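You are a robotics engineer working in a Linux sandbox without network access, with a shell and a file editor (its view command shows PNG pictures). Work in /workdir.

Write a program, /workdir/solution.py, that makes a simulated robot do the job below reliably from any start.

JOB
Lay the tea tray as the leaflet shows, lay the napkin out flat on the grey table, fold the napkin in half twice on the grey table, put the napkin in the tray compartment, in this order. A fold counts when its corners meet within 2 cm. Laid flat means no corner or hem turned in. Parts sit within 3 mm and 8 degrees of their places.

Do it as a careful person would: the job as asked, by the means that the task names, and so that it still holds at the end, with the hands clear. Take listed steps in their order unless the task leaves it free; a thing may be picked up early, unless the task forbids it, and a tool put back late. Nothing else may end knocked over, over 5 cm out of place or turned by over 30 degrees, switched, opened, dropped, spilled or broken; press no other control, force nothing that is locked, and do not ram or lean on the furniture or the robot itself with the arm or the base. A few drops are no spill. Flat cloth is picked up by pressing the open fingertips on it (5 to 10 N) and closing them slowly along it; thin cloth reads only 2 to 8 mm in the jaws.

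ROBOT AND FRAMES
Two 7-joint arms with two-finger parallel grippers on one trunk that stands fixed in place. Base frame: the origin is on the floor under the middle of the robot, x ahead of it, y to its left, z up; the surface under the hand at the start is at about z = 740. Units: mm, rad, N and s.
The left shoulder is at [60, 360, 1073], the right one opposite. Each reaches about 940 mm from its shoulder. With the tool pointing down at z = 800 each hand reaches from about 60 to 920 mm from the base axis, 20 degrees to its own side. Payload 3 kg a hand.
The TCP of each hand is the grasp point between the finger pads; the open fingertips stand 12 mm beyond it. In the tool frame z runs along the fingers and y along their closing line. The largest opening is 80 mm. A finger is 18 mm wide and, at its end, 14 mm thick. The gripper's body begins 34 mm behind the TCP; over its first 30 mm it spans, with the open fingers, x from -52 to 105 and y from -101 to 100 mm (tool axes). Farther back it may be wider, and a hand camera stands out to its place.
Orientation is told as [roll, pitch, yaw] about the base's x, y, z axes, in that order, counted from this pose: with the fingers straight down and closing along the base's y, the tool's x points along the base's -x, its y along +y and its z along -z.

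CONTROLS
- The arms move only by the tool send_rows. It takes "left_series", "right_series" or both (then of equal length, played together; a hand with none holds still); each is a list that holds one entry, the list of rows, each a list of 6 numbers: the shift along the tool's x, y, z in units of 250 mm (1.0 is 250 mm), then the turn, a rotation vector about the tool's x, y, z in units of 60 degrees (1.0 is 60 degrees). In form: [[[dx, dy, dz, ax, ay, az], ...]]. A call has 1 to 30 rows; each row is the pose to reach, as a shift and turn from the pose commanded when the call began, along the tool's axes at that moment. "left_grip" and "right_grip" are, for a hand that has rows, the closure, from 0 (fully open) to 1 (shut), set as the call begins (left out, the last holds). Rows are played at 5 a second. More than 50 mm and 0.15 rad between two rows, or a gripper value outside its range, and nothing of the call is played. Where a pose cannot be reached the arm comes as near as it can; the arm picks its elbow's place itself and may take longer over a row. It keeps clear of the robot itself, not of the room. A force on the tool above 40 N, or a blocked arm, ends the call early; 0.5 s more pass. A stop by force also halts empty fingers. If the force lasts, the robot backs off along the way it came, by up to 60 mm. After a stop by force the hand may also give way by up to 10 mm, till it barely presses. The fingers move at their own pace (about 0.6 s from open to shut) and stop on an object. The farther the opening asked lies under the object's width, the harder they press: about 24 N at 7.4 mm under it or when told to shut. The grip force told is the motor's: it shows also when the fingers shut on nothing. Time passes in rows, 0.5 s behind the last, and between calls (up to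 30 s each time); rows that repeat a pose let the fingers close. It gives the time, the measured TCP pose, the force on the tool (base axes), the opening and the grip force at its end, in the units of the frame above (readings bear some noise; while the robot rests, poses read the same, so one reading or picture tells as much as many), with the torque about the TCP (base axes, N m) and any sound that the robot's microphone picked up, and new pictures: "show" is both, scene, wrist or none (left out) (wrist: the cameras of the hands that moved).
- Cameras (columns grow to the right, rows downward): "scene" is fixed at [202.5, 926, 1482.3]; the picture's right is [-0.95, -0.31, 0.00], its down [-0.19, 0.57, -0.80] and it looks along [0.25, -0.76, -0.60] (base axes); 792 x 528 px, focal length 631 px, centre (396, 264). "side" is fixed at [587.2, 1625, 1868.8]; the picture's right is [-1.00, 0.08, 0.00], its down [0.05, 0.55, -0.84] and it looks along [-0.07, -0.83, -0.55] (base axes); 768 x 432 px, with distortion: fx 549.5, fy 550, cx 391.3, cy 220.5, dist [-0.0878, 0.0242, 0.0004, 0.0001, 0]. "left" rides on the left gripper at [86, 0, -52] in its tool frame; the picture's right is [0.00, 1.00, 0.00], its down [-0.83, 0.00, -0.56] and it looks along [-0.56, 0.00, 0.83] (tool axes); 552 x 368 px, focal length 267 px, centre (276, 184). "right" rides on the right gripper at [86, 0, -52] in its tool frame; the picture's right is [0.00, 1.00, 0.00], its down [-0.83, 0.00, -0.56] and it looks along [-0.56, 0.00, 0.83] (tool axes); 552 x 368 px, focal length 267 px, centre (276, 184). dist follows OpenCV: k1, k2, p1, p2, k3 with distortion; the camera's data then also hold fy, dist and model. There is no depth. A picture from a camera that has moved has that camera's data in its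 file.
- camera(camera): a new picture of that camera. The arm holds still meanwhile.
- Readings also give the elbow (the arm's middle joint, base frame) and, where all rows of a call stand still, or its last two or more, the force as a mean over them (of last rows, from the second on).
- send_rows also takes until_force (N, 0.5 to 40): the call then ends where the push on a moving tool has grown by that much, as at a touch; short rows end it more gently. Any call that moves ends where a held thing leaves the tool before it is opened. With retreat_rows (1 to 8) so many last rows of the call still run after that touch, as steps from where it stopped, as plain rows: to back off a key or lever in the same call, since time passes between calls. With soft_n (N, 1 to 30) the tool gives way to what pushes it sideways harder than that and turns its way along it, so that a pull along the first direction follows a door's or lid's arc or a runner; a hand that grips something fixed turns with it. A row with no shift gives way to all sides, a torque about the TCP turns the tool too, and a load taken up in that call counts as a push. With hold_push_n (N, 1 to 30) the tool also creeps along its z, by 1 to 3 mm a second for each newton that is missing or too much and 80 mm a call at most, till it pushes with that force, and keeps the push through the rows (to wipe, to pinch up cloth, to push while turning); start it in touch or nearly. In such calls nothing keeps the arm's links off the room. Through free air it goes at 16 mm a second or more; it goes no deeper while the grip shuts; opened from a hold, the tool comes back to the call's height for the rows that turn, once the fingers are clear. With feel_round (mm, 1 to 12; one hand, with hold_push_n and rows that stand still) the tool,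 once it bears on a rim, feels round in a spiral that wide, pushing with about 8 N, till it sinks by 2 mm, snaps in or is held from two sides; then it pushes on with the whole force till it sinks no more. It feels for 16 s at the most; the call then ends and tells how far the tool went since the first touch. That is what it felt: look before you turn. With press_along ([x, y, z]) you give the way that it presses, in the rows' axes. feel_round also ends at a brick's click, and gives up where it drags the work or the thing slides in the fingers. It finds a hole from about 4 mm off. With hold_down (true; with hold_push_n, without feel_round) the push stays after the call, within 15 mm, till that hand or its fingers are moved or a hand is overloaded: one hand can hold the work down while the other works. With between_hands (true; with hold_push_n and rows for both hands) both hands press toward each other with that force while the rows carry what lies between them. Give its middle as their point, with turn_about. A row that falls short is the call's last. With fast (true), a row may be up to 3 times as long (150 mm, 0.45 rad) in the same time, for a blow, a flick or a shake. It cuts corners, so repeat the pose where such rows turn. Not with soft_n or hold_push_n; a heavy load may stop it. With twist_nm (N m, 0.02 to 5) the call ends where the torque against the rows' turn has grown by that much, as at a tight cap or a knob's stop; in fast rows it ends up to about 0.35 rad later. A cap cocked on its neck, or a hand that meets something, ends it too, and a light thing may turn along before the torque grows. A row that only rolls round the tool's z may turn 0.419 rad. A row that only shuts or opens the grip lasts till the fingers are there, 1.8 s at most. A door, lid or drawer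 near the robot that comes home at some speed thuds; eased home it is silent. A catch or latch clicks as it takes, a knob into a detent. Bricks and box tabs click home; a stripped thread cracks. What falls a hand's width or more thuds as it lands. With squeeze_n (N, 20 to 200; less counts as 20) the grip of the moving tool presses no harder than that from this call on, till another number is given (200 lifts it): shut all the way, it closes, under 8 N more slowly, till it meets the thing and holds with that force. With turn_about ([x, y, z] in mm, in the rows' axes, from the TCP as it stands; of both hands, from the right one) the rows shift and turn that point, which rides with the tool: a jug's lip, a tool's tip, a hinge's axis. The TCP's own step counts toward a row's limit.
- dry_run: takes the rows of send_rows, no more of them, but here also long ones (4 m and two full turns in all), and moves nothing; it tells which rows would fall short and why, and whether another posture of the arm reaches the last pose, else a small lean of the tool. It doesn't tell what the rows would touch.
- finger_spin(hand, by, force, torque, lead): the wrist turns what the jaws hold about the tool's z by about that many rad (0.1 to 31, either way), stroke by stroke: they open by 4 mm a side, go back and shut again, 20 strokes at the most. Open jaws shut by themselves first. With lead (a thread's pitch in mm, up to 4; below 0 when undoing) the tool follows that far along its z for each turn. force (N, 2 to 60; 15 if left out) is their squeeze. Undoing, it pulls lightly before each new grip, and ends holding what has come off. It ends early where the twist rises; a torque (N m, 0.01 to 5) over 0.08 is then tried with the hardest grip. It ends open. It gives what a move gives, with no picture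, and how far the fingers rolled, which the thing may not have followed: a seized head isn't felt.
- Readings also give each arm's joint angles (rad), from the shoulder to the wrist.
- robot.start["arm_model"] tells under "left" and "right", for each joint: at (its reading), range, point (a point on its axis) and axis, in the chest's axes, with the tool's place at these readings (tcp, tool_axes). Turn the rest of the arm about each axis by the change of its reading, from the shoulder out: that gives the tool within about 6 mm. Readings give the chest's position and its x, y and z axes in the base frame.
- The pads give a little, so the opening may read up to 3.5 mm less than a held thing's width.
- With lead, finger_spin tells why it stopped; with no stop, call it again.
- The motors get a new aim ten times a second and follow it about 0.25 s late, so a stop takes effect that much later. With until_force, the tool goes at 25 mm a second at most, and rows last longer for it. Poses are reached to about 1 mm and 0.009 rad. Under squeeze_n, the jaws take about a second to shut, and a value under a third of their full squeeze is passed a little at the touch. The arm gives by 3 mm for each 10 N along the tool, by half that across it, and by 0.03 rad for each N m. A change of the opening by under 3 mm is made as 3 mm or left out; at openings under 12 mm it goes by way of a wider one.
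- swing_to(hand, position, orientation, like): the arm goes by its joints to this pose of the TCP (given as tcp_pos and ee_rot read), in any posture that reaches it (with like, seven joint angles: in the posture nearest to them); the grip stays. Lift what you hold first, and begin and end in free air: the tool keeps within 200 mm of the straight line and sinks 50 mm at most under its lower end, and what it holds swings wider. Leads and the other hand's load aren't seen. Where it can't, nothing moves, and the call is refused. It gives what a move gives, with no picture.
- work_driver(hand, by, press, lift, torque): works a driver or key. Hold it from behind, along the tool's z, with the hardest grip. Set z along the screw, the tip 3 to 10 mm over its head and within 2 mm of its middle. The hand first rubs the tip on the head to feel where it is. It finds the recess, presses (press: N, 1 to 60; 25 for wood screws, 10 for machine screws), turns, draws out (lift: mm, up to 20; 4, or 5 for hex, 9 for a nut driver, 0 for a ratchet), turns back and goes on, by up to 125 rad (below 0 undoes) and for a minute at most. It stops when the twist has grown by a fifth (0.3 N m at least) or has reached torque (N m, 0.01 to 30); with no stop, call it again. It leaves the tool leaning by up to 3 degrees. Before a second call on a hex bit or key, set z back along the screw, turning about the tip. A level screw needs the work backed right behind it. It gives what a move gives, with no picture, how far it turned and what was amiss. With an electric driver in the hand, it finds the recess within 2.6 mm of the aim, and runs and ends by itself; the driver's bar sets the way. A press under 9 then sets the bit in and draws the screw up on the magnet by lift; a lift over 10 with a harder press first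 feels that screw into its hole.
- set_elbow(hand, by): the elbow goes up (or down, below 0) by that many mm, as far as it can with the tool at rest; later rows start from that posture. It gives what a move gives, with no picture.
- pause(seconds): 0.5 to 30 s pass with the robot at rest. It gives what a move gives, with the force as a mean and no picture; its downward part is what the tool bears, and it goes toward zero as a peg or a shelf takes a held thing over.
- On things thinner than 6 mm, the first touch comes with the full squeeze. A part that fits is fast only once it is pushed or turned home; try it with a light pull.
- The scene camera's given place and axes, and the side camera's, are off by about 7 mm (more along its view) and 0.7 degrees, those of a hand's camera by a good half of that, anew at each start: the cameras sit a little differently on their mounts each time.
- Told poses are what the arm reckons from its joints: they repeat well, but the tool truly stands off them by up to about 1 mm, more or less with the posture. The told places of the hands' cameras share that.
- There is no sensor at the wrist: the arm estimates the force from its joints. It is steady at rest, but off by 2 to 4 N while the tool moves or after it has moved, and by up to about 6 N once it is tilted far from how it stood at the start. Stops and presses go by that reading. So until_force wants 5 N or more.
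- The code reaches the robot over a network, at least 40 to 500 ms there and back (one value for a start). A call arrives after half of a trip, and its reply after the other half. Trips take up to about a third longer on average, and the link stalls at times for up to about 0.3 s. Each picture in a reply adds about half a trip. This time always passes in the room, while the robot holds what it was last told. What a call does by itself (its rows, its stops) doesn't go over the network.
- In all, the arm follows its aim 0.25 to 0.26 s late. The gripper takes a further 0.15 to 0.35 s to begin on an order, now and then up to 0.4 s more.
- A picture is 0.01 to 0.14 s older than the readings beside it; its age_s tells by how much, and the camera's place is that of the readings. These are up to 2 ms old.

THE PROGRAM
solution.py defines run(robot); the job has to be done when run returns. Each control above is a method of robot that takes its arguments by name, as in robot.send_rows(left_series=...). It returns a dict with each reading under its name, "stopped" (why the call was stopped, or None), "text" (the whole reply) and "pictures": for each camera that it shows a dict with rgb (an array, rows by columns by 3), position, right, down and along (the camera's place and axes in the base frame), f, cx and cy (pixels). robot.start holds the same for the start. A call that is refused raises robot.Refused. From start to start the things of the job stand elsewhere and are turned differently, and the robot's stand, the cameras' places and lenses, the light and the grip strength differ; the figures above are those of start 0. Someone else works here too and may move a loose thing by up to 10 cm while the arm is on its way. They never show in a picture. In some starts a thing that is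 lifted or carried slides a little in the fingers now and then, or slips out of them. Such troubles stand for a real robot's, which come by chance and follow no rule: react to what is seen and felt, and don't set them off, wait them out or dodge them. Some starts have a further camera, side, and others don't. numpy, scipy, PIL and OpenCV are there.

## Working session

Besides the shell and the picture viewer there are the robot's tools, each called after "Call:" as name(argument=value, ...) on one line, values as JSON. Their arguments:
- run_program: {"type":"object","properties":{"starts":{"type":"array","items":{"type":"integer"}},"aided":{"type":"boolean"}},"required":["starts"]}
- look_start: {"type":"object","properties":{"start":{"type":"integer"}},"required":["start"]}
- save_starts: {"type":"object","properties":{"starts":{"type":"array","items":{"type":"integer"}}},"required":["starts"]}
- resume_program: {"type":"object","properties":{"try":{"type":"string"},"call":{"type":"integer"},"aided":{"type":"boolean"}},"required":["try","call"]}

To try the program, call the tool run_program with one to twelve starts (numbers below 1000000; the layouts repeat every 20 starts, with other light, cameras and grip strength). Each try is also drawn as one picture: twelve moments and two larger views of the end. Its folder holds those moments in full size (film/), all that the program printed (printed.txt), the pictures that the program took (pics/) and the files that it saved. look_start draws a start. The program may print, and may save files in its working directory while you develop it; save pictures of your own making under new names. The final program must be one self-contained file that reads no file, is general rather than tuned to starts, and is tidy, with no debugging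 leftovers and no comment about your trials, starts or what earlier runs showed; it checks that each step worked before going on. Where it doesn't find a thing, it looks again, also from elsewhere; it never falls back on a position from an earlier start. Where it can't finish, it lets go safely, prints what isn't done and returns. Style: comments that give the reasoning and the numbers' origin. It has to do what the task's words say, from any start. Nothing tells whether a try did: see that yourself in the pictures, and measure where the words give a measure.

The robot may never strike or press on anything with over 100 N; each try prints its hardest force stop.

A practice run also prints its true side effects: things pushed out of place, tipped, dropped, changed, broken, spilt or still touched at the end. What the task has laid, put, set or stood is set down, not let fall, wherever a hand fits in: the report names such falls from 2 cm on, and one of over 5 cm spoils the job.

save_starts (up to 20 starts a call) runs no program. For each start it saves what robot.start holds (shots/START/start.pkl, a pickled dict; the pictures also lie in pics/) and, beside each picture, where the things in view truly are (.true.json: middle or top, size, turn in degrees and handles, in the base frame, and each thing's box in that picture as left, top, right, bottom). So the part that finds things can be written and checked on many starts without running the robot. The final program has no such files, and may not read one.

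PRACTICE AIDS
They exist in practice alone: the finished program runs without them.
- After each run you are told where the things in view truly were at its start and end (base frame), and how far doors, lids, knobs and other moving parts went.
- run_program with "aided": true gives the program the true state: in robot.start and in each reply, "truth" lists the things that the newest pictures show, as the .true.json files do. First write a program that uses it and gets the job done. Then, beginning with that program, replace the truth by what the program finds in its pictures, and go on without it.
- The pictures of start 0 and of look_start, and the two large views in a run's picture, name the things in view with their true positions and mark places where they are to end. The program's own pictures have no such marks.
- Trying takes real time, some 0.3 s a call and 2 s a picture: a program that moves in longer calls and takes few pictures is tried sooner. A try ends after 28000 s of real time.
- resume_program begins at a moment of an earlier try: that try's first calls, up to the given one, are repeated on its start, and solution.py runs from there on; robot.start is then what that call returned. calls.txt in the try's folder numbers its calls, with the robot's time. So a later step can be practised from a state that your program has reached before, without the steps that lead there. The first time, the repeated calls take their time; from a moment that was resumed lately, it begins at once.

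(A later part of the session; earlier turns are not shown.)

Call:
run_program(starts=[60,61,62,63,64,65,66,67,68,69,70,71], aided=true)

```text
start 60: the program ran to its end; ended at 1411 s after 753 calls; force stops 2, the hardest at 40 N; side effects: none; picture: runs/144_start60/film.png
truly, at the start (base frame, mm): tea tray middle [492.0, -179.0, 752.0], turned -89.0 degrees; clay teapot middle [611.0, 401.0, 779.0], turned -172.0 degrees; tea infuser middle [497.0, 479.0, 773.0], turned -85.0 degrees; teapot lid middle [504.0, 396.0, 763.0], turned -85.0 degrees; cup saucer middle [372.0, 362.0, 754.0], turned -96.0 degrees; tea cup middle [591.0, 510.0, 769.0], turned 15.0 degrees; napkin middle [588.0, 83.0, 757.0], its own corners [[500.0, 80.0, 741.0], [551.0, 176.0, 741.0], [639.0, 157.0, 741.0], [620.0, -52.0, 741.0]], 27% lying open; grey table top [635.0, 58.0, 740.0], turned 90.0 degrees; tray compartment top [437.0, -179.0, 748.0], turned -89.0 degrees; leaflet middle [835.0, 147.0, 873.0], turned -86.0 degrees
truly, at the end (base frame, mm): tea tray middle [492.0, -178.0, 752.0], turned -89.0 degrees; clay teapot middle [594.0, -133.0, 779.0], turned -90.0 degrees; tea infuser middle [595.0, -132.0, 795.0], turned -20.0 degrees; teapot lid middle [595.0, -132.0, 828.0], turned 179.0 degrees; cup saucer middle [598.0, -250.0, 756.0], turned -146.0 degrees; tea cup middle [598.0, -250.0, 776.0], turned -72.0 degrees; napkin middle [434.0, -175.0, 760.0], its own corners [[506.0, -250.0, 749.0], [503.0, -236.0, 760.0], [507.0, -235.0, 758.0], [495.0, -224.0, 749.0]], 21% lying open; grey table top [635.0, 58.0, 740.0], turned 90.0 degrees; tray compartment top [437.0, -179.0, 748.0], turned -89.0 degrees; white parts board middle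 [515.0, 439.0, 744.0], turned -85.0 degrees

start 61: the program ran to its end; ended at 976 s after 539 calls; force stops 0; side effects: none; picture: runs/144_start61/film.png
truly, at the start (base frame, mm): tea tray middle [511.0, -281.0, 752.0], turned -25.0 degrees; clay teapot middle [584.0, 367.0, 779.0], turned -108.0 degrees; tea infuser middle [455.0, 380.0, 773.0], turned 112.0 degrees; teapot lid middle [477.0, 290.0, 763.0], turned -89.0 degrees; cup saucer middle [345.0, 311.0, 754.0], turned 179.0 degrees; tea cup middle [371.0, 412.0, 769.0], turned 14.0 degrees; napkin middle [556.0, -19.0, 758.0], its own corners [[464.0, -42.0, 741.0], [479.0, 62.0, 741.0], [580.0, 59.0, 741.0], [571.0, -129.0, 762.0]], 27% lying open; grey table top [635.0, -42.0, 740.0], turned 90.0 degrees; tray compartment top [488.0, -330.0, 748.0], turned -25.0 degrees; white parts board middle [491.0, 333.0, 744.0], turned -89.0 degrees
truly, at the end (base frame, mm): tea tray middle [511.0, -281.0, 752.0], turned -25.0 degrees; clay teapot middle [518.0, -168.0, 779.0], turned -25.0 degrees; tea infuser middle [519.0, -167.0, 795.0], turned 74.0 degrees; teapot lid middle [520.0, -166.0, 828.0], turned -140.0 degrees; cup saucer middle [624.0, -218.0, 756.0], turned -5.0 degrees; tea cup middle [625.0, -218.0, 776.0], turned -127.0 degrees; napkin middle [488.0, -326.0, 753.0], its own corners [[523.0, -419.0, 750.0], [529.0, -421.0, 749.0], [524.0, -425.0, 750.0], [519.0, -418.0, 749.0]], 25% lying open; grey table top [635.0, -42.0, 740.0], turned 90.0 degrees; tray compartment top [488.0, -330.0, 748.0], turned -25.0 degrees; white parts board middle [491.0, 331.0, 744.0], turned -89.0 degrees
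truly, parts that move: pizza box left lid wing turns from 90 (shut) to 0 (open) degrees: 0 at the start, 0 to 0 on the way, 0 at the end

start 62: the program ran to its end; ended at 1478 s after 805 calls; force stops 0; side effects: none; picture: runs/144_start62/film.png
truly, at the start (base frame, mm): tea tray middle [515.0, -255.0, 752.0], turned 79.0 degrees; clay teapot middle [616.0, 443.0, 779.0], turned 145.0 degrees; tea infuser middle [436.0, 504.0, 773.0], turned -91.0 degrees; teapot lid middle [485.0, 409.0, 763.0], turned -137.0 degrees; cup saucer middle [383.0, 351.0, 756.0], turned -161.0 degrees; tea cup middle [361.0, 426.0, 769.0], turned -144.0 degrees; napkin middle [503.0, 99.0, 762.0], its own corners [[417.0, 90.0, 741.0], [461.0, 168.0, 741.0], [540.0, 165.0, 741.0], [539.0, -22.0, 741.0]], 25% lying open; grey table top [635.0, 58.0, 740.0], turned 90.0 degrees; tray compartment top [569.0, -265.0, 748.0], turned 79.0 degrees; leaflet middle [841.0, 131.0, 873.0], turned -86.0 degrees; white parts board middle [483.0, 425.0, 744.0], turned -76.0 degrees; pizza box left back ear middle [684.0, 166.0, 1521.0], turned to 0.0 degrees (shut 90.0, open 0.0); pizza box left lid wing middle [693.0, 276.0, 1521.0], turned to 0.0 degrees (shut 90.0, open 0.0)
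truly, at the end (base frame, mm): tea tray middle [515.0, -255.0, 752.0], turned 79.0 degrees; clay teapot middle [406.0, -276.0, 779.0], turned 78.0 degrees; tea infuser middle [407.0, -276.0, 795.0], turned 164.0 degrees; teapot lid middle [408.0, -275.0, 828.0], turned 137.0 degrees; cup saucer middle [427.0, -162.0, 756.0], turned 126.0 degrees; tea cup middle [428.0, -162.0, 776.0], turned 82.0 degrees; napkin middle [561.0, -259.0, 757.0], its own corners [[624.0, -336.0, 749.0], [628.0, -326.0, 766.0], [604.0, -339.0, 772.0], [597.0, -339.0, 755.0]], 22% lying open; grey table top [635.0, 58.0, 740.0], turned 90.0 degrees; tray compartment top [569.0, -265.0, 748.0], turned 79.0 degrees; white parts board middle [483.0, 425.0, 744.0], turned -76.0 degrees
truly, parts that move: pizza box left back ear turns from 90 (shut) to 0 (open) degrees: 0 at the start, 0 to 0 on the way, 0 at the end; pizza box left lid wing turns from 90 (shut) to 0 (open) degrees: 0 at the start, 0 to 0 on the way, 0 at the end

start 63: the program did not end by itself; ended at 674 s after 409 calls; force stops 0; side effects: te napkin is still touched; picture: runs/144_start63/film.png
truly, at the start (base frame, mm): tea tray middle [483.0, -213.0, 752.0], turned -173.0 degrees; clay teapot middle [591.0, 406.0, 779.0], turned -15.0 degrees; tea infuser middle [464.0, 343.0, 773.0], turned 162.0 degrees; teapot lid middle [561.0, 522.0, 761.0], turned -18.0 degrees; cup saucer middle [360.0, 383.0, 756.0], turned 175.0 degrees; tea cup middle [359.0, 509.0, 769.0], turned 139.0 degrees; napkin middle [467.0, 115.0, 760.0], its own corners [[383.0, 98.0, 741.0], [424.0, 194.0, 741.0], [500.0, 192.0, 741.0], [505.0, 1.0, 741.0]], 25% lying open; grey table top [585.0, 58.0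, 740.0], turned 90.0 degrees; tray compartment top [476.0, -158.0, 748.0], turned -173.0 degrees; leaflet middle [790.0, 18.0, 873.0], turned -89.0 degrees; white parts board middle [473.0, 427.0, 744.0], turned -93.0 degrees
truly, at the end (base frame, mm): tea tray middle [483.0, -213.0, 752.0], turned -173.0 degrees; clay teapot middle [537.0, -310.0, 779.0], turned -172.0 degrees; tea infuser middle [537.0, -310.0, 795.0], turned 51.0 degrees; teapot lid middle [536.0, -310.0, 828.0], turned -98.0 degrees; cup saucer middle [422.0, -325.0, 756.0], turned 41.0 degrees; tea cup middle [422.0, -325.0, 776.0], turned -9.0 degrees; napkin middle [503.0, 199.0, 742.0], its own corners [[325.0, 60.0, 741.0], [417.0, 304.0, 742.0], [668.0, 280.0, 741.0], [641.0, 38.0, 741.0]], 80% lying open; grey table top [585.0, 58.0, 740.0], turned 90.0 degrees; tray compartment top [476.0, -158.0, 748.0], turned -173.0 degrees; leaflet middle [790.0, 18.0, 873.0], turned -89.0 degrees; white parts board middle [473.0, 427.0, 744.0], turned -93.0 degrees; wiper frame middle [670.0, 437.0, 390.0], turned -90.0 degrees; green parts board middle [770.0, 367.0, 360.0], turned -90.0 degrees
truly, parts that move: pizza box left lid wing turns from 90 (shut) to 0 (open) degrees: 0 at the start, 0 to 0 on the way, 0 at the end; pizza box left back ear turns from 90 (shut) to 0 (open) degrees: 0 at the start, 0 to 0 on the way, 0 at the end; pizza box left front ear turns from 90 (shut) to 0 (open) degrees: 0 at the start, 0 to 0 on the way, 0 at the end; pizza box lid turns from 90 (shut) to 0 (open) degrees: 0 at the start, 0 to 0 on the way, 0 at the end

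start 64: the program ran to its end; ended at 773 s after 461 calls; force stops 0; side effects: none; picture: runs/144_start64/film.png
truly, at the start (base frame, mm): tea tray middle [487.0, -267.0, 752.0], turned -155.0 degrees; clay teapot middle [574.0, 445.0, 779.0], turned -70.0 degrees; tea infuser middle [434.0, 510.0, 773.0], turned -89.0 degrees; teapot lid middle [435.0, 426.0, 763.0], turned -89.0 degrees; cup saucer middle [319.0, 388.0, 756.0], turned 29.0 degrees; tea cup middle [351.0, 514.0, 769.0], turned -89.0 degrees; napkin middle [508.0, 66.0, 761.0], its own corners [[414.0, 42.0, 741.0], [453.0, 141.0, 741.0], [524.0, 125.0, 743.0], [541.0, -47.0, 741.0]], 28% lying open; grey table top [585.0, 58.0, 740.0], turned 90.0 degrees; tray compartment top [464.0, -217.0, 748.0], turned -155.0 degrees; leaflet middle [809.0, 93.0, 873.0], turned -90.0 degrees; pizza box left lid wing middle [643.0, 276.0, 1521.0], turned to 0.0 degrees (shut 90.0, open 0.0); pizza box left back ear middle [634.0, 167.0, 1521.0], turned to 0.0 degrees (shut 90.0, open 0.0)
truly, at the end (base frame, mm): tea tray middle [487.0, -267.0, 752.0], turned -155.0 degrees; clay teapot middle [572.0, -342.0, 779.0], turned -155.0 degrees; tea infuser middle [572.0, -342.0, 795.0], turned 133.0 degrees; teapot lid middle [573.0, -341.0, 828.0], turned 162.0 degrees; cup saucer middle [466.0, -392.0, 756.0], turned 5.0 degrees; tea cup middle [466.0, -391.0, 776.0], turned 97.0 degrees; napkin middle [462.0, -210.0, 756.0], its own corners [[549.0, -247.0, 749.0], [557.0, -245.0, 756.0], [563.0, -249.0, 757.0], [518.0, -266.0, 749.0]], 22% lying open; grey table top [585.0, 58.0, 740.0], turned 90.0 degrees; tray compartment top [464.0, -217.0, 748.0], turned -155.0 degrees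; white parts board middle [449.0, 469.0, 744.0], turned -89.0 degrees
truly, parts that move: pizza box left lid wing turns from 90 (shut) to 0 (open) degrees: 0 at the start, 0 to 0 on the way, 0 at the end; pizza box left back ear turns from 90 (shut) to 0 (open) degrees: 0 at the start, 0 to 0 on the way, 0 at the end; pizza box lid turns from 90 (shut) to 0 (open) degrees: 0 at the start, 0 to 0 on the way, 0 at the end

start 65: the program ran to its end; ended at 1164 s after 559 calls; force stops 0; side effects: none; picture: runs/144_start65/film.png
truly, at the start (base frame, mm): tea tray middle [496.0, -260.0, 752.0], turned 162.0 degrees; clay teapot middle [588.0, 400.0, 779.0], turned 129.0 degrees; tea infuser middle [579.0, 284.0, 773.0], turned 11.0 degrees; teapot lid middle [445.0, 289.0, 763.0], turned -94.0 degrees; cup saucer middle [316.0, 293.0, 755.0], turned 77.0 degrees; tea cup middle [375.0, 416.0, 769.0], turned -124.0 degrees; napkin middle [473.0, 58.0, 758.0], its own corners [[386.0, 35.0, 741.0], [428.0, 132.0, 741.0], [512.0, 125.0, 741.0], [511.0, -63.0, 741.0]], 25% lying open; grey table top [585.0, 8.0, 740.0], turned 90.0 degrees; tray compartment top [513.0, -208.0, 748.0], turned 162.0 degrees; leaflet middle [795.0, -62.0, 873.0], turned -86.0 degrees; white parts board middle [463.0, 329.0, 744.0], turned -94.0 degrees
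truly, at the end (base frame, mm): tea tray middle [496.0, -260.0, 752.0], turned 162.0 degrees; clay teapot middle [503.0, -372.0, 779.0], turned 162.0 degrees; tea infuser middle [504.0, -373.0, 795.0], turned -94.0 degrees; teapot lid middle [505.0, -372.0, 828.0], turned 179.0 degrees; cup saucer middle [393.0, -335.0, 756.0], turned -142.0 degrees; tea cup middle [393.0, -335.0, 776.0], turned 46.0 degrees; napkin middle [510.0, -180.0, 761.0], its own corners [[561.0, -264.0, 749.0], [570.0, -280.0, 757.0], [569.0, -298.0, 759.0], [511.0, -191.0, 748.0]], 23% lying open; grey table top [585.0, 8.0, 740.0], turned 90.0 degrees; tray compartment top [513.0, -208.0, 748.0], turned 162.0 degrees; white parts board middle [464.0, 330.0, 744.0], turned -94.0 degrees; leaflet middle [795.0, -62.0, 873.0], turned -86.0 degrees
Not done exactly: the napkin does not lie neatly in the compartment

start 66: the program ran to its end; ended at 3719 s after 1728 calls; force stops 6, the hardest at 40 N; side effects: none; picture: runs/144_start66/film.png
truly, at the start (base frame, mm): tea tray middle [523.0, -230.0, 752.0], turned 1.0 degrees; clay teapot middle [619.0, 446.0, 779.0], turned 166.0 degrees; tea infuser middle [468.0, 464.0, 773.0], turned -90.0 degrees; teapot lid middle [469.0, 380.0, 763.0], turned -90.0 degrees; cup saucer middle [349.0, 388.0, 756.0], turned 112.0 degrees; tea cup middle [395.0, 476.0, 769.0], turned -143.0 degrees; napkin middle [560.0, 68.0, 760.0], its own corners [[468.0, 49.0, 741.0], [513.0, 144.0, 741.0], [602.0, 132.0, 741.0], [583.0, -51.0, 741.0]], 27% lying open; grey table top [635.0, 58.0, 740.0], turned 90.0 degrees; tray compartment top [524.0, -285.0, 748.0], turned 1.0 degrees; leaflet middle [769.0, 78.0, 873.0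], turned -89.0 degrees; white parts board middle [483.0, 422.0, 744.0], turned -90.0 degrees
truly, at the end (base frame, mm): tea tray middle [523.0, -230.0, 752.0], turned 1.0 degrees; clay teapot middle [479.0, -127.0, 779.0], turned 2.0 degrees; tea infuser middle [479.0, -127.0, 795.0], turned -175.0 degrees; teapot lid middle [480.0, -126.0, 828.0], turned 171.0 degrees; cup saucer middle [595.0, -126.0, 756.0], turned -80.0 degrees; tea cup middle [595.0, -126.0, 777.0], turned 115.0 degrees; napkin middle [361.0, 134.0, 736.0], its own corners [[512.0, 290.0, 741.0], [264.0, 271.0, 650.0], [385.0, 40.0, 741.0], [483.0, -29.0, 742.0]], 68% lying open; grey table top [635.0, 58.0, 740.0], turned 90.0 degrees; tray compartment top [524.0, -285.0, 748.0], turned 1.0 degrees; white parts board middle [483.0, 422.0, 744.0], turned -90.0 degrees
truly, parts that move: pizza box left lid wing turns from 90 (shut) to 0 (open) degrees: 0 at the start, 0 to 0 on the way, 0 at the end; pizza box left back ear turns from 90 (shut) to 0 (open) degrees: 0 at the start, 0 to 0 on the way, 0 at the end
Not done, nor what comes after it: the napkin does not lie flat

start 67: the program ran to its end; ended at 1350 s after 632 calls; force stops 30, the hardest at 40 N; side effects: none; picture: runs/144_start67/film.png
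truly, at the start (base frame, mm): tea tray middle [424.0, -111.0, 752.0], turned 0.0 degrees; clay teapot middle [548.0, 509.0, 779.0], turned 75.0 degrees; tea infuser middle [470.0, 407.0, 773.0], turned 103.0 degrees; teapot lid middle [398.0, 429.0, 763.0], turned -111.0 degrees; cup saucer middle [320.0, 457.0, 756.0], turned -111.0 degrees; tea cup middle [324.0, 557.0, 769.0], turned -177.0 degrees; napkin middle [521.0, 92.0, 763.0], its own corners [[422.0, 74.0, 741.0], [471.0, 165.0, 741.0], [546.0, 147.0, 742.0], [569.0, -15.0, 745.0]], 24% lying open; grey table top [585.0, 108.0, 740.0], turned 90.0 degrees; tray compartment top [424.0, -166.0, 748.0], turned 0.0 degrees; leaflet middle [743.0, 182.0, 873.0], turned -86.0 degrees; white parts board middle [427.0, 463.0, 744.0], turned -111.0 degrees
truly, at the end (base frame, mm): tea tray middle [424.0, -111.0, 752.0], turned 0.0 degrees; clay teapot middle [381.0, -6.0, 779.0], turned -3.0 degrees; tea infuser middle [381.0, -6.0, 795.0], turned 70.0 degrees; teapot lid middle [382.0, -7.0, 828.0], turned 155.0 degrees; cup saucer middle [497.0, -6.0, 756.0], turned -65.0 degrees; tea cup middle [498.0, -7.0, 776.0], turned -13.0 degrees; napkin middle [423.0, 192.0, 743.0], its own corners [[329.0, 51.0, 748.0], [597.0, 213.0, 742.0], [597.0, 208.0, 742.0], [337.0, 51.0, 748.0]], 49% lying open; grey table top [585.0, 108.0, 740.0], turned 90.0 degrees; tray compartment top [424.0, -166.0, 748.0], turned 0.0 degrees; white parts board middle [427.0, 464.0, 744.0], turned -112.0 degrees; leaflet middle [743.0, 182.0, 873.0], turned -86.0 degrees
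Not done, nor what comes after it: the napkin is folded only once

start 68: the program ran to its end; ended at 1244 s after 678 calls; force stops 2, the hardest at 40 N; side effects: none; picture: runs/144_start68/film.png
truly, at the start (base frame, mm): tea tray middle [464.0, -320.0, 752.0], turned -3.0 degrees; clay teapot middle [594.0, 345.0, 779.0], turned 176.0 degrees; tea infuser middle [494.0, 237.0, 773.0], turned -77.0 degrees; teapot lid middle [589.0, 235.0, 763.0], turned 156.0 degrees; cup saucer middle [386.0, 255.0, 756.0], turned 158.0 degrees; tea cup middle [415.0, 402.0, 769.0], turned -160.0 degrees; napkin middle [468.0, 31.0, 763.0], its own corners [[393.0, 3.0, 741.0], [431.0, 103.0, 742.0], [495.0, 117.0, 742.0], [518.0, -91.0, 743.0]], 25% lying open; grey table top [585.0, -42.0, 740.0], turned 90.0 degrees; tray compartment top [462.0, -375.0, 748.0], turned -3.0 degrees; leaflet middle [793.0, -50.0, 873.0], turned -94.0 degrees
truly, at the end (base frame, mm): tea tray middle [465.0, -320.0, 752.0], turned -3.0 degrees; clay teapot middle [428.0, -213.0, 779.0], turned -6.0 degrees; tea infuser middle [428.0, -213.0, 795.0], turned -120.0 degrees; teapot lid middle [429.0, -214.0, 828.0], turned 96.0 degrees; cup saucer middle [542.0, -220.0, 756.0], turned 79.0 degrees; tea cup middle [541.0, -221.0, 776.0], turned 88.0 degrees; napkin middle [445.0, -374.0, 753.0], its own corners [[527.0, -438.0, 749.0], [517.0, -441.0, 753.0], [520.0, -445.0, 759.0], [504.0, -451.0, 749.0]], 25% lying open; grey table top [585.0, -42.0, 740.0], turned 90.0 degrees; tray compartment top [462.0, -375.0, 748.0], turned -3.0 degrees; white parts board middle [492.0, 321.0, 744.0], turned -97.0 degrees; leaflet middle [793.0, -50.0, 873.0],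 turned -94.0 degrees

start 69: the program ran to its end; ended at 1714 s after 787 calls; force stops 0; side effects: none; picture: runs/144_start69/film.png
truly, at the start (base frame, mm): tea tray middle [555.0, -164.0, 752.0], turned -9.0 degrees; clay teapot middle [640.0, 440.0, 779.0], turned -161.0 degrees; tea infuser middle [505.0, 494.0, 773.0], turned -93.0 degrees; teapot lid middle [504.0, 364.0, 763.0], turned -95.0 degrees; cup saucer middle [394.0, 376.0, 756.0], turned -177.0 degrees; tea cup middle [344.0, 508.0, 761.0], turned 109.0 degrees; napkin middle [533.0, 80.0, 761.0], its own corners [[443.0, 61.0, 741.0], [469.0, 163.0, 741.0], [546.0, 149.0, 742.0], [555.0, -34.0, 749.0]], 26% lying open; grey table top [635.0, 58.0, 740.0], turned 90.0 degrees; tray compartment top [547.0, -218.0, 748.0], turned -9.0 degrees; white parts board middle [523.0, 405.0, 744.0], turned -95.0 degrees; leaflet middle [827.0, -10.0, 873.0], turned -92.0 degrees
truly, at the end (base frame, mm): tea tray middle [556.0, -164.0, 752.0], turned -9.0 degrees; clay teapot middle [530.0, -54.0, 779.0], turned -12.0 degrees; tea infuser middle [530.0, -54.0, 795.0], turned -3.0 degrees; teapot lid middle [530.0, -53.0, 828.0], turned -148.0 degrees; cup saucer middle [646.0, -73.0, 756.0], turned -151.0 degrees; tea cup middle [647.0, -73.0, 776.0], turned -57.0 degrees; napkin middle [552.0, -213.0, 759.0], its own corners [[617.0, -287.0, 749.0], [609.0, -290.0, 752.0], [609.0, -298.0, 755.0], [623.0, -265.0, 749.0]], 21% lying open; grey table top [635.0, 58.0, 740.0], turned 90.0 degrees; tray compartment top [547.0, -218.0, 748.0], turned -9.0 degrees; white parts board middle [524.0, 404.0, 744.0], turned -95.0 degrees
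truly, parts that move: pizza box left lid wing turns from 90 (shut) to 0 (open) degrees: 0 at the start, 0 to 0 on the way, 0 at the end; pizza box left back ear turns from 90 (shut) to 0 (open) degrees: 0 at the start, 0 to 0 on the way, 0 at the end; pizza box left front ear turns from 90 (shut) to 0 (open) degrees: 0 at the start, 0 to 0 on the way, 0 at the end

start 70: the program did not end by itself; ended at 761 s after 381 calls; force stops 0; side effects: none; picture: runs/144_start70/film.png
truly, at the start (base frame, mm): tea tray middle [466.0, -241.0, 752.0], turned -109.0 degrees; clay teapot middle [570.0, 398.0, 779.0], turned -30.0 degrees; tea infuser middle [433.0, 413.0, 773.0], turned -92.0 degrees; teapot lid middle [431.0, 329.0, 763.0], turned -92.0 degrees; cup saucer middle [299.0, 300.0, 754.0], turned 27.0 degrees; tea cup middle [362.0, 439.0, 769.0], turned -81.0 degrees; napkin middle [432.0, -5.0, 760.0], its own corners [[351.0, -35.0, 741.0], [351.0, 61.0, 741.0], [450.0, 67.0, 741.0], [492.0, -125.0, 771.0]], 25% lying open; grey table top [585.0, 8.0, 740.0], turned 90.0 degrees; tray compartment top [414.0, -222.0, 748.0], turned -109.0 degrees; leaflet middle [798.0, 17.0, 873.0], turned -85.0 degrees; white parts board middle [447.0, 371.0, 744.0], turned -92.0 degrees
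truly, at the end (base frame, mm): tea tray middle [466.0, -241.0, 752.0], turned -109.0 degrees; clay teapot middle [578.0, -236.0, 779.0], turned -111.0 degrees; tea infuser middle [578.0, -236.0, 795.0], turned -157.0 degrees; teapot lid middle [578.0, -236.0, 828.0], turned -141.0 degrees; cup saucer middle [540.0, -346.0, 756.0], turned -94.0 degrees; tea cup middle [541.0, -346.0, 776.0], turned 137.0 degrees; napkin middle [433.0, 5.0, 757.0], its own corners [[351.0, -35.0, 741.0], [350.0, 61.0, 741.0], [445.0, 77.0, 741.0], [484.0, -92.0, 741.0]], 25% lying open; grey table top [585.0, 8.0, 740.0], turned 90.0 degrees; tray compartment top [414.0, -222.0, 748.0], turned -109.0 degrees; white parts board middle [447.0, 371.0, 744.0], turned -92.0 degrees

start 71: the program ran to its end; ended at 1974 s after 991 calls; force stops 5, the hardest at 40 N; side effects: none; picture: runs/144_start71/film.png
truly, at the start (base frame, mm): tea tray middle [508.0, -182.0, 752.0], turned 118.0 degrees; clay teapot middle [625.0, 333.0, 777.0], turned 77.0 degrees; tea infuser middle [584.0, 501.0, 773.0], turned -174.0 degrees; teapot lid middle [458.0, 317.0, 761.0], turned -103.0 degrees; cup saucer middle [378.0, 374.0, 756.0], turned -90.0 degrees; tea cup middle [367.0, 500.0, 769.0], turned -32.0 degrees; napkin middle [575.0, 106.0, 763.0], its own corners [[494.0, 90.0, 741.0], [553.0, 168.0, 742.0], [643.0, 160.0, 741.0], [620.0, -22.0, 741.0]], 25% lying open; tray compartment top [557.0, -156.0, 748.0], turned 118.0 degrees; leaflet middle [844.0, -5.0, 873.0], turned -87.0 degrees
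truly, at the end (base frame, mm): tea tray middle [508.0, -182.0, 752.0], turned 118.0 degrees; clay teapot middle [437.0, -268.0, 779.0], turned 120.0 degrees; tea infuser middle [438.0, -267.0, 795.0], turned 105.0 degrees; teapot lid middle [439.0, -266.0, 828.0], turned 153.0 degrees; cup saucer middle [382.0, -166.0, 756.0], turned -179.0 degrees; tea cup middle [383.0, -166.0, 776.0], turned -132.0 degrees; napkin middle [573.0, 230.0, 744.0], its own corners [[399.0, 115.0, 741.0], [473.0, 328.0, 760.0], [744.0, 303.0, 741.0], [703.0, 62.0, 741.0]], 74% lying open; grey table top [635.0, 58.0, 740.0], turned 90.0 degrees; tray compartment top [557.0, -156.0, 748.0], turned 118.0 degrees; white parts board middle [477.0, 416.0, 744.0], turned -90.0 degrees
truly, parts that move: pizza box left lid wing turns from 90 (shut) to 0 (open) degrees: 0 at the start, 0 to 0 on the way, 0 at the end; pizza box left back ear turns from 90 (shut) to 0 (open) degrees: 0 at the start, 0 to 0 on the way, 0 at the end; pizza box left front ear turns from 90 (shut) to 0 (open) degrees: 0 at the start, 0 to 0 on the way, 0 at the end
Not done, nor what comes after it: the napkin does not lie flat
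```

```bash
cd /workdir; wc -l src/*.py; for s in 63 70; do echo "== $s"; tail -5 runs/144_start$s/printed.txt; tail -8 runs/144_start$s/out.txt | cut -c1-220; tail -3 runs/144_start$s/calls.txt | cut -c1-200; done
```

```text
   531 src/cloth.py
   126 src/cloth_eye.py
   213 src/core.py
    84 src/dev.py
    28 src/job.py
   291 src/parts.py
   289 src/room.py
   328 src/see.py
   243 src/things.py
    23 src/x0.py
    84 src/x1.py
    27 src/xl.py
  2267 total
== 63
  nostance drag (1, 2) 46.3
  nostance skim 2 34.5
DO drag ('pleat', np.int64(1), 0.65) 34.5 ['right', 'left'] [([607.0, 38.0], [-2.0, -23.0]), ([632.0, 310.0], [2.0, 23.0])]
  #405 swing_to {'hand': 'right', 'like': [np.float64(0.62807781850062), 0.3, 0.0, 2.0, 0.0, 0.8, np.float64(-0.41911973269597735)]}  R[606.4,36.3,890.2][-0.0,-0.13,1.04] w79.9 F[-1.2,0.4,0.0] t667.1   rt797 cpu4.1
  #406 send_rows   R[606.2,36.8,839.3][0.01,-0.13,1.05] w79.9 F[-1.3,1.3,0.8] t668.5   rt798 
  #407 swing_to {'hand': 'left', 'like': [np.float64(0.08719096387138801), 0.3, 0.0, 2.0, 0.0, 0.8, np.float64(0.08719096387138779)]}  L[632.4,309.5,890.3][-0.0,0.0,0.0] w79.9 F[-0.8,-1.0,0.1] t670.8   rt799 
  #408 send_rows   L[631.8,310.4,838.4][-0.0,0.0,0.0] w79.9 F[-1.5,-2.9,1.6] t672.2   rt800 
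  #409 send_rows {'right_grip': 1.0, 'left_grip': 1.0}  L[631.5,310.8,757.3][0.0,0.0,0.0] w0.0 F[0.1,-1.8,0.8] R[606.1,36.3,758.8][-0.0,-0.13,1.04] w0.0 F[0.1,1.7,0.3] t674.1   rt805 
407 670.8 s swing_to
408 672.2 s send_rows
409 674.1 s send_rows
== 70
  #376 send_rows {'right_grip': 0.2875}  R[540.1,-346.0,792.3][-0.01,0.0,0.73] w57.0 F[0.62,0.15,1.18] t749.9   rt745 
  #377 send_rows   R[539.0,-345.3,866.6][-0.01,0.0,0.73] w57.0 F[-0.3,-1.2,-0.5] t751.6   rt974 cpu17.1
  #378 send_rows {'right_grip': 0.0}  R[539.8,-346.6,927.4][0.0,0.0,0.93] w80.0 F[-0.1,-0.7,-0.1] t754.6   rt976 
  #379 camera {'camera': 'right'}    rt977 
  #380 send_rows {'right_grip': 0.0}  R[540.1,-346.7,927.6][-0.0,-0.0,-0.28] w80.0 F[-1.6,-0.4,-0.7] t759.9   rt979 
  #381 camera {'camera': 'right'}    rt980 
CHECK cup 0.851 0.849 @[ 540 -347  777] err[-0.5 -0.6  0.8] t0.7/0 @[ 540 -346  777] err[-0.6 -0.5  0.7] t0.0/0 seat [-0.7  1.2  1.4] True
STAGE laid 381
358 755.6 s camera
359 759.9 s send_rows
360 760.7 s camera
```

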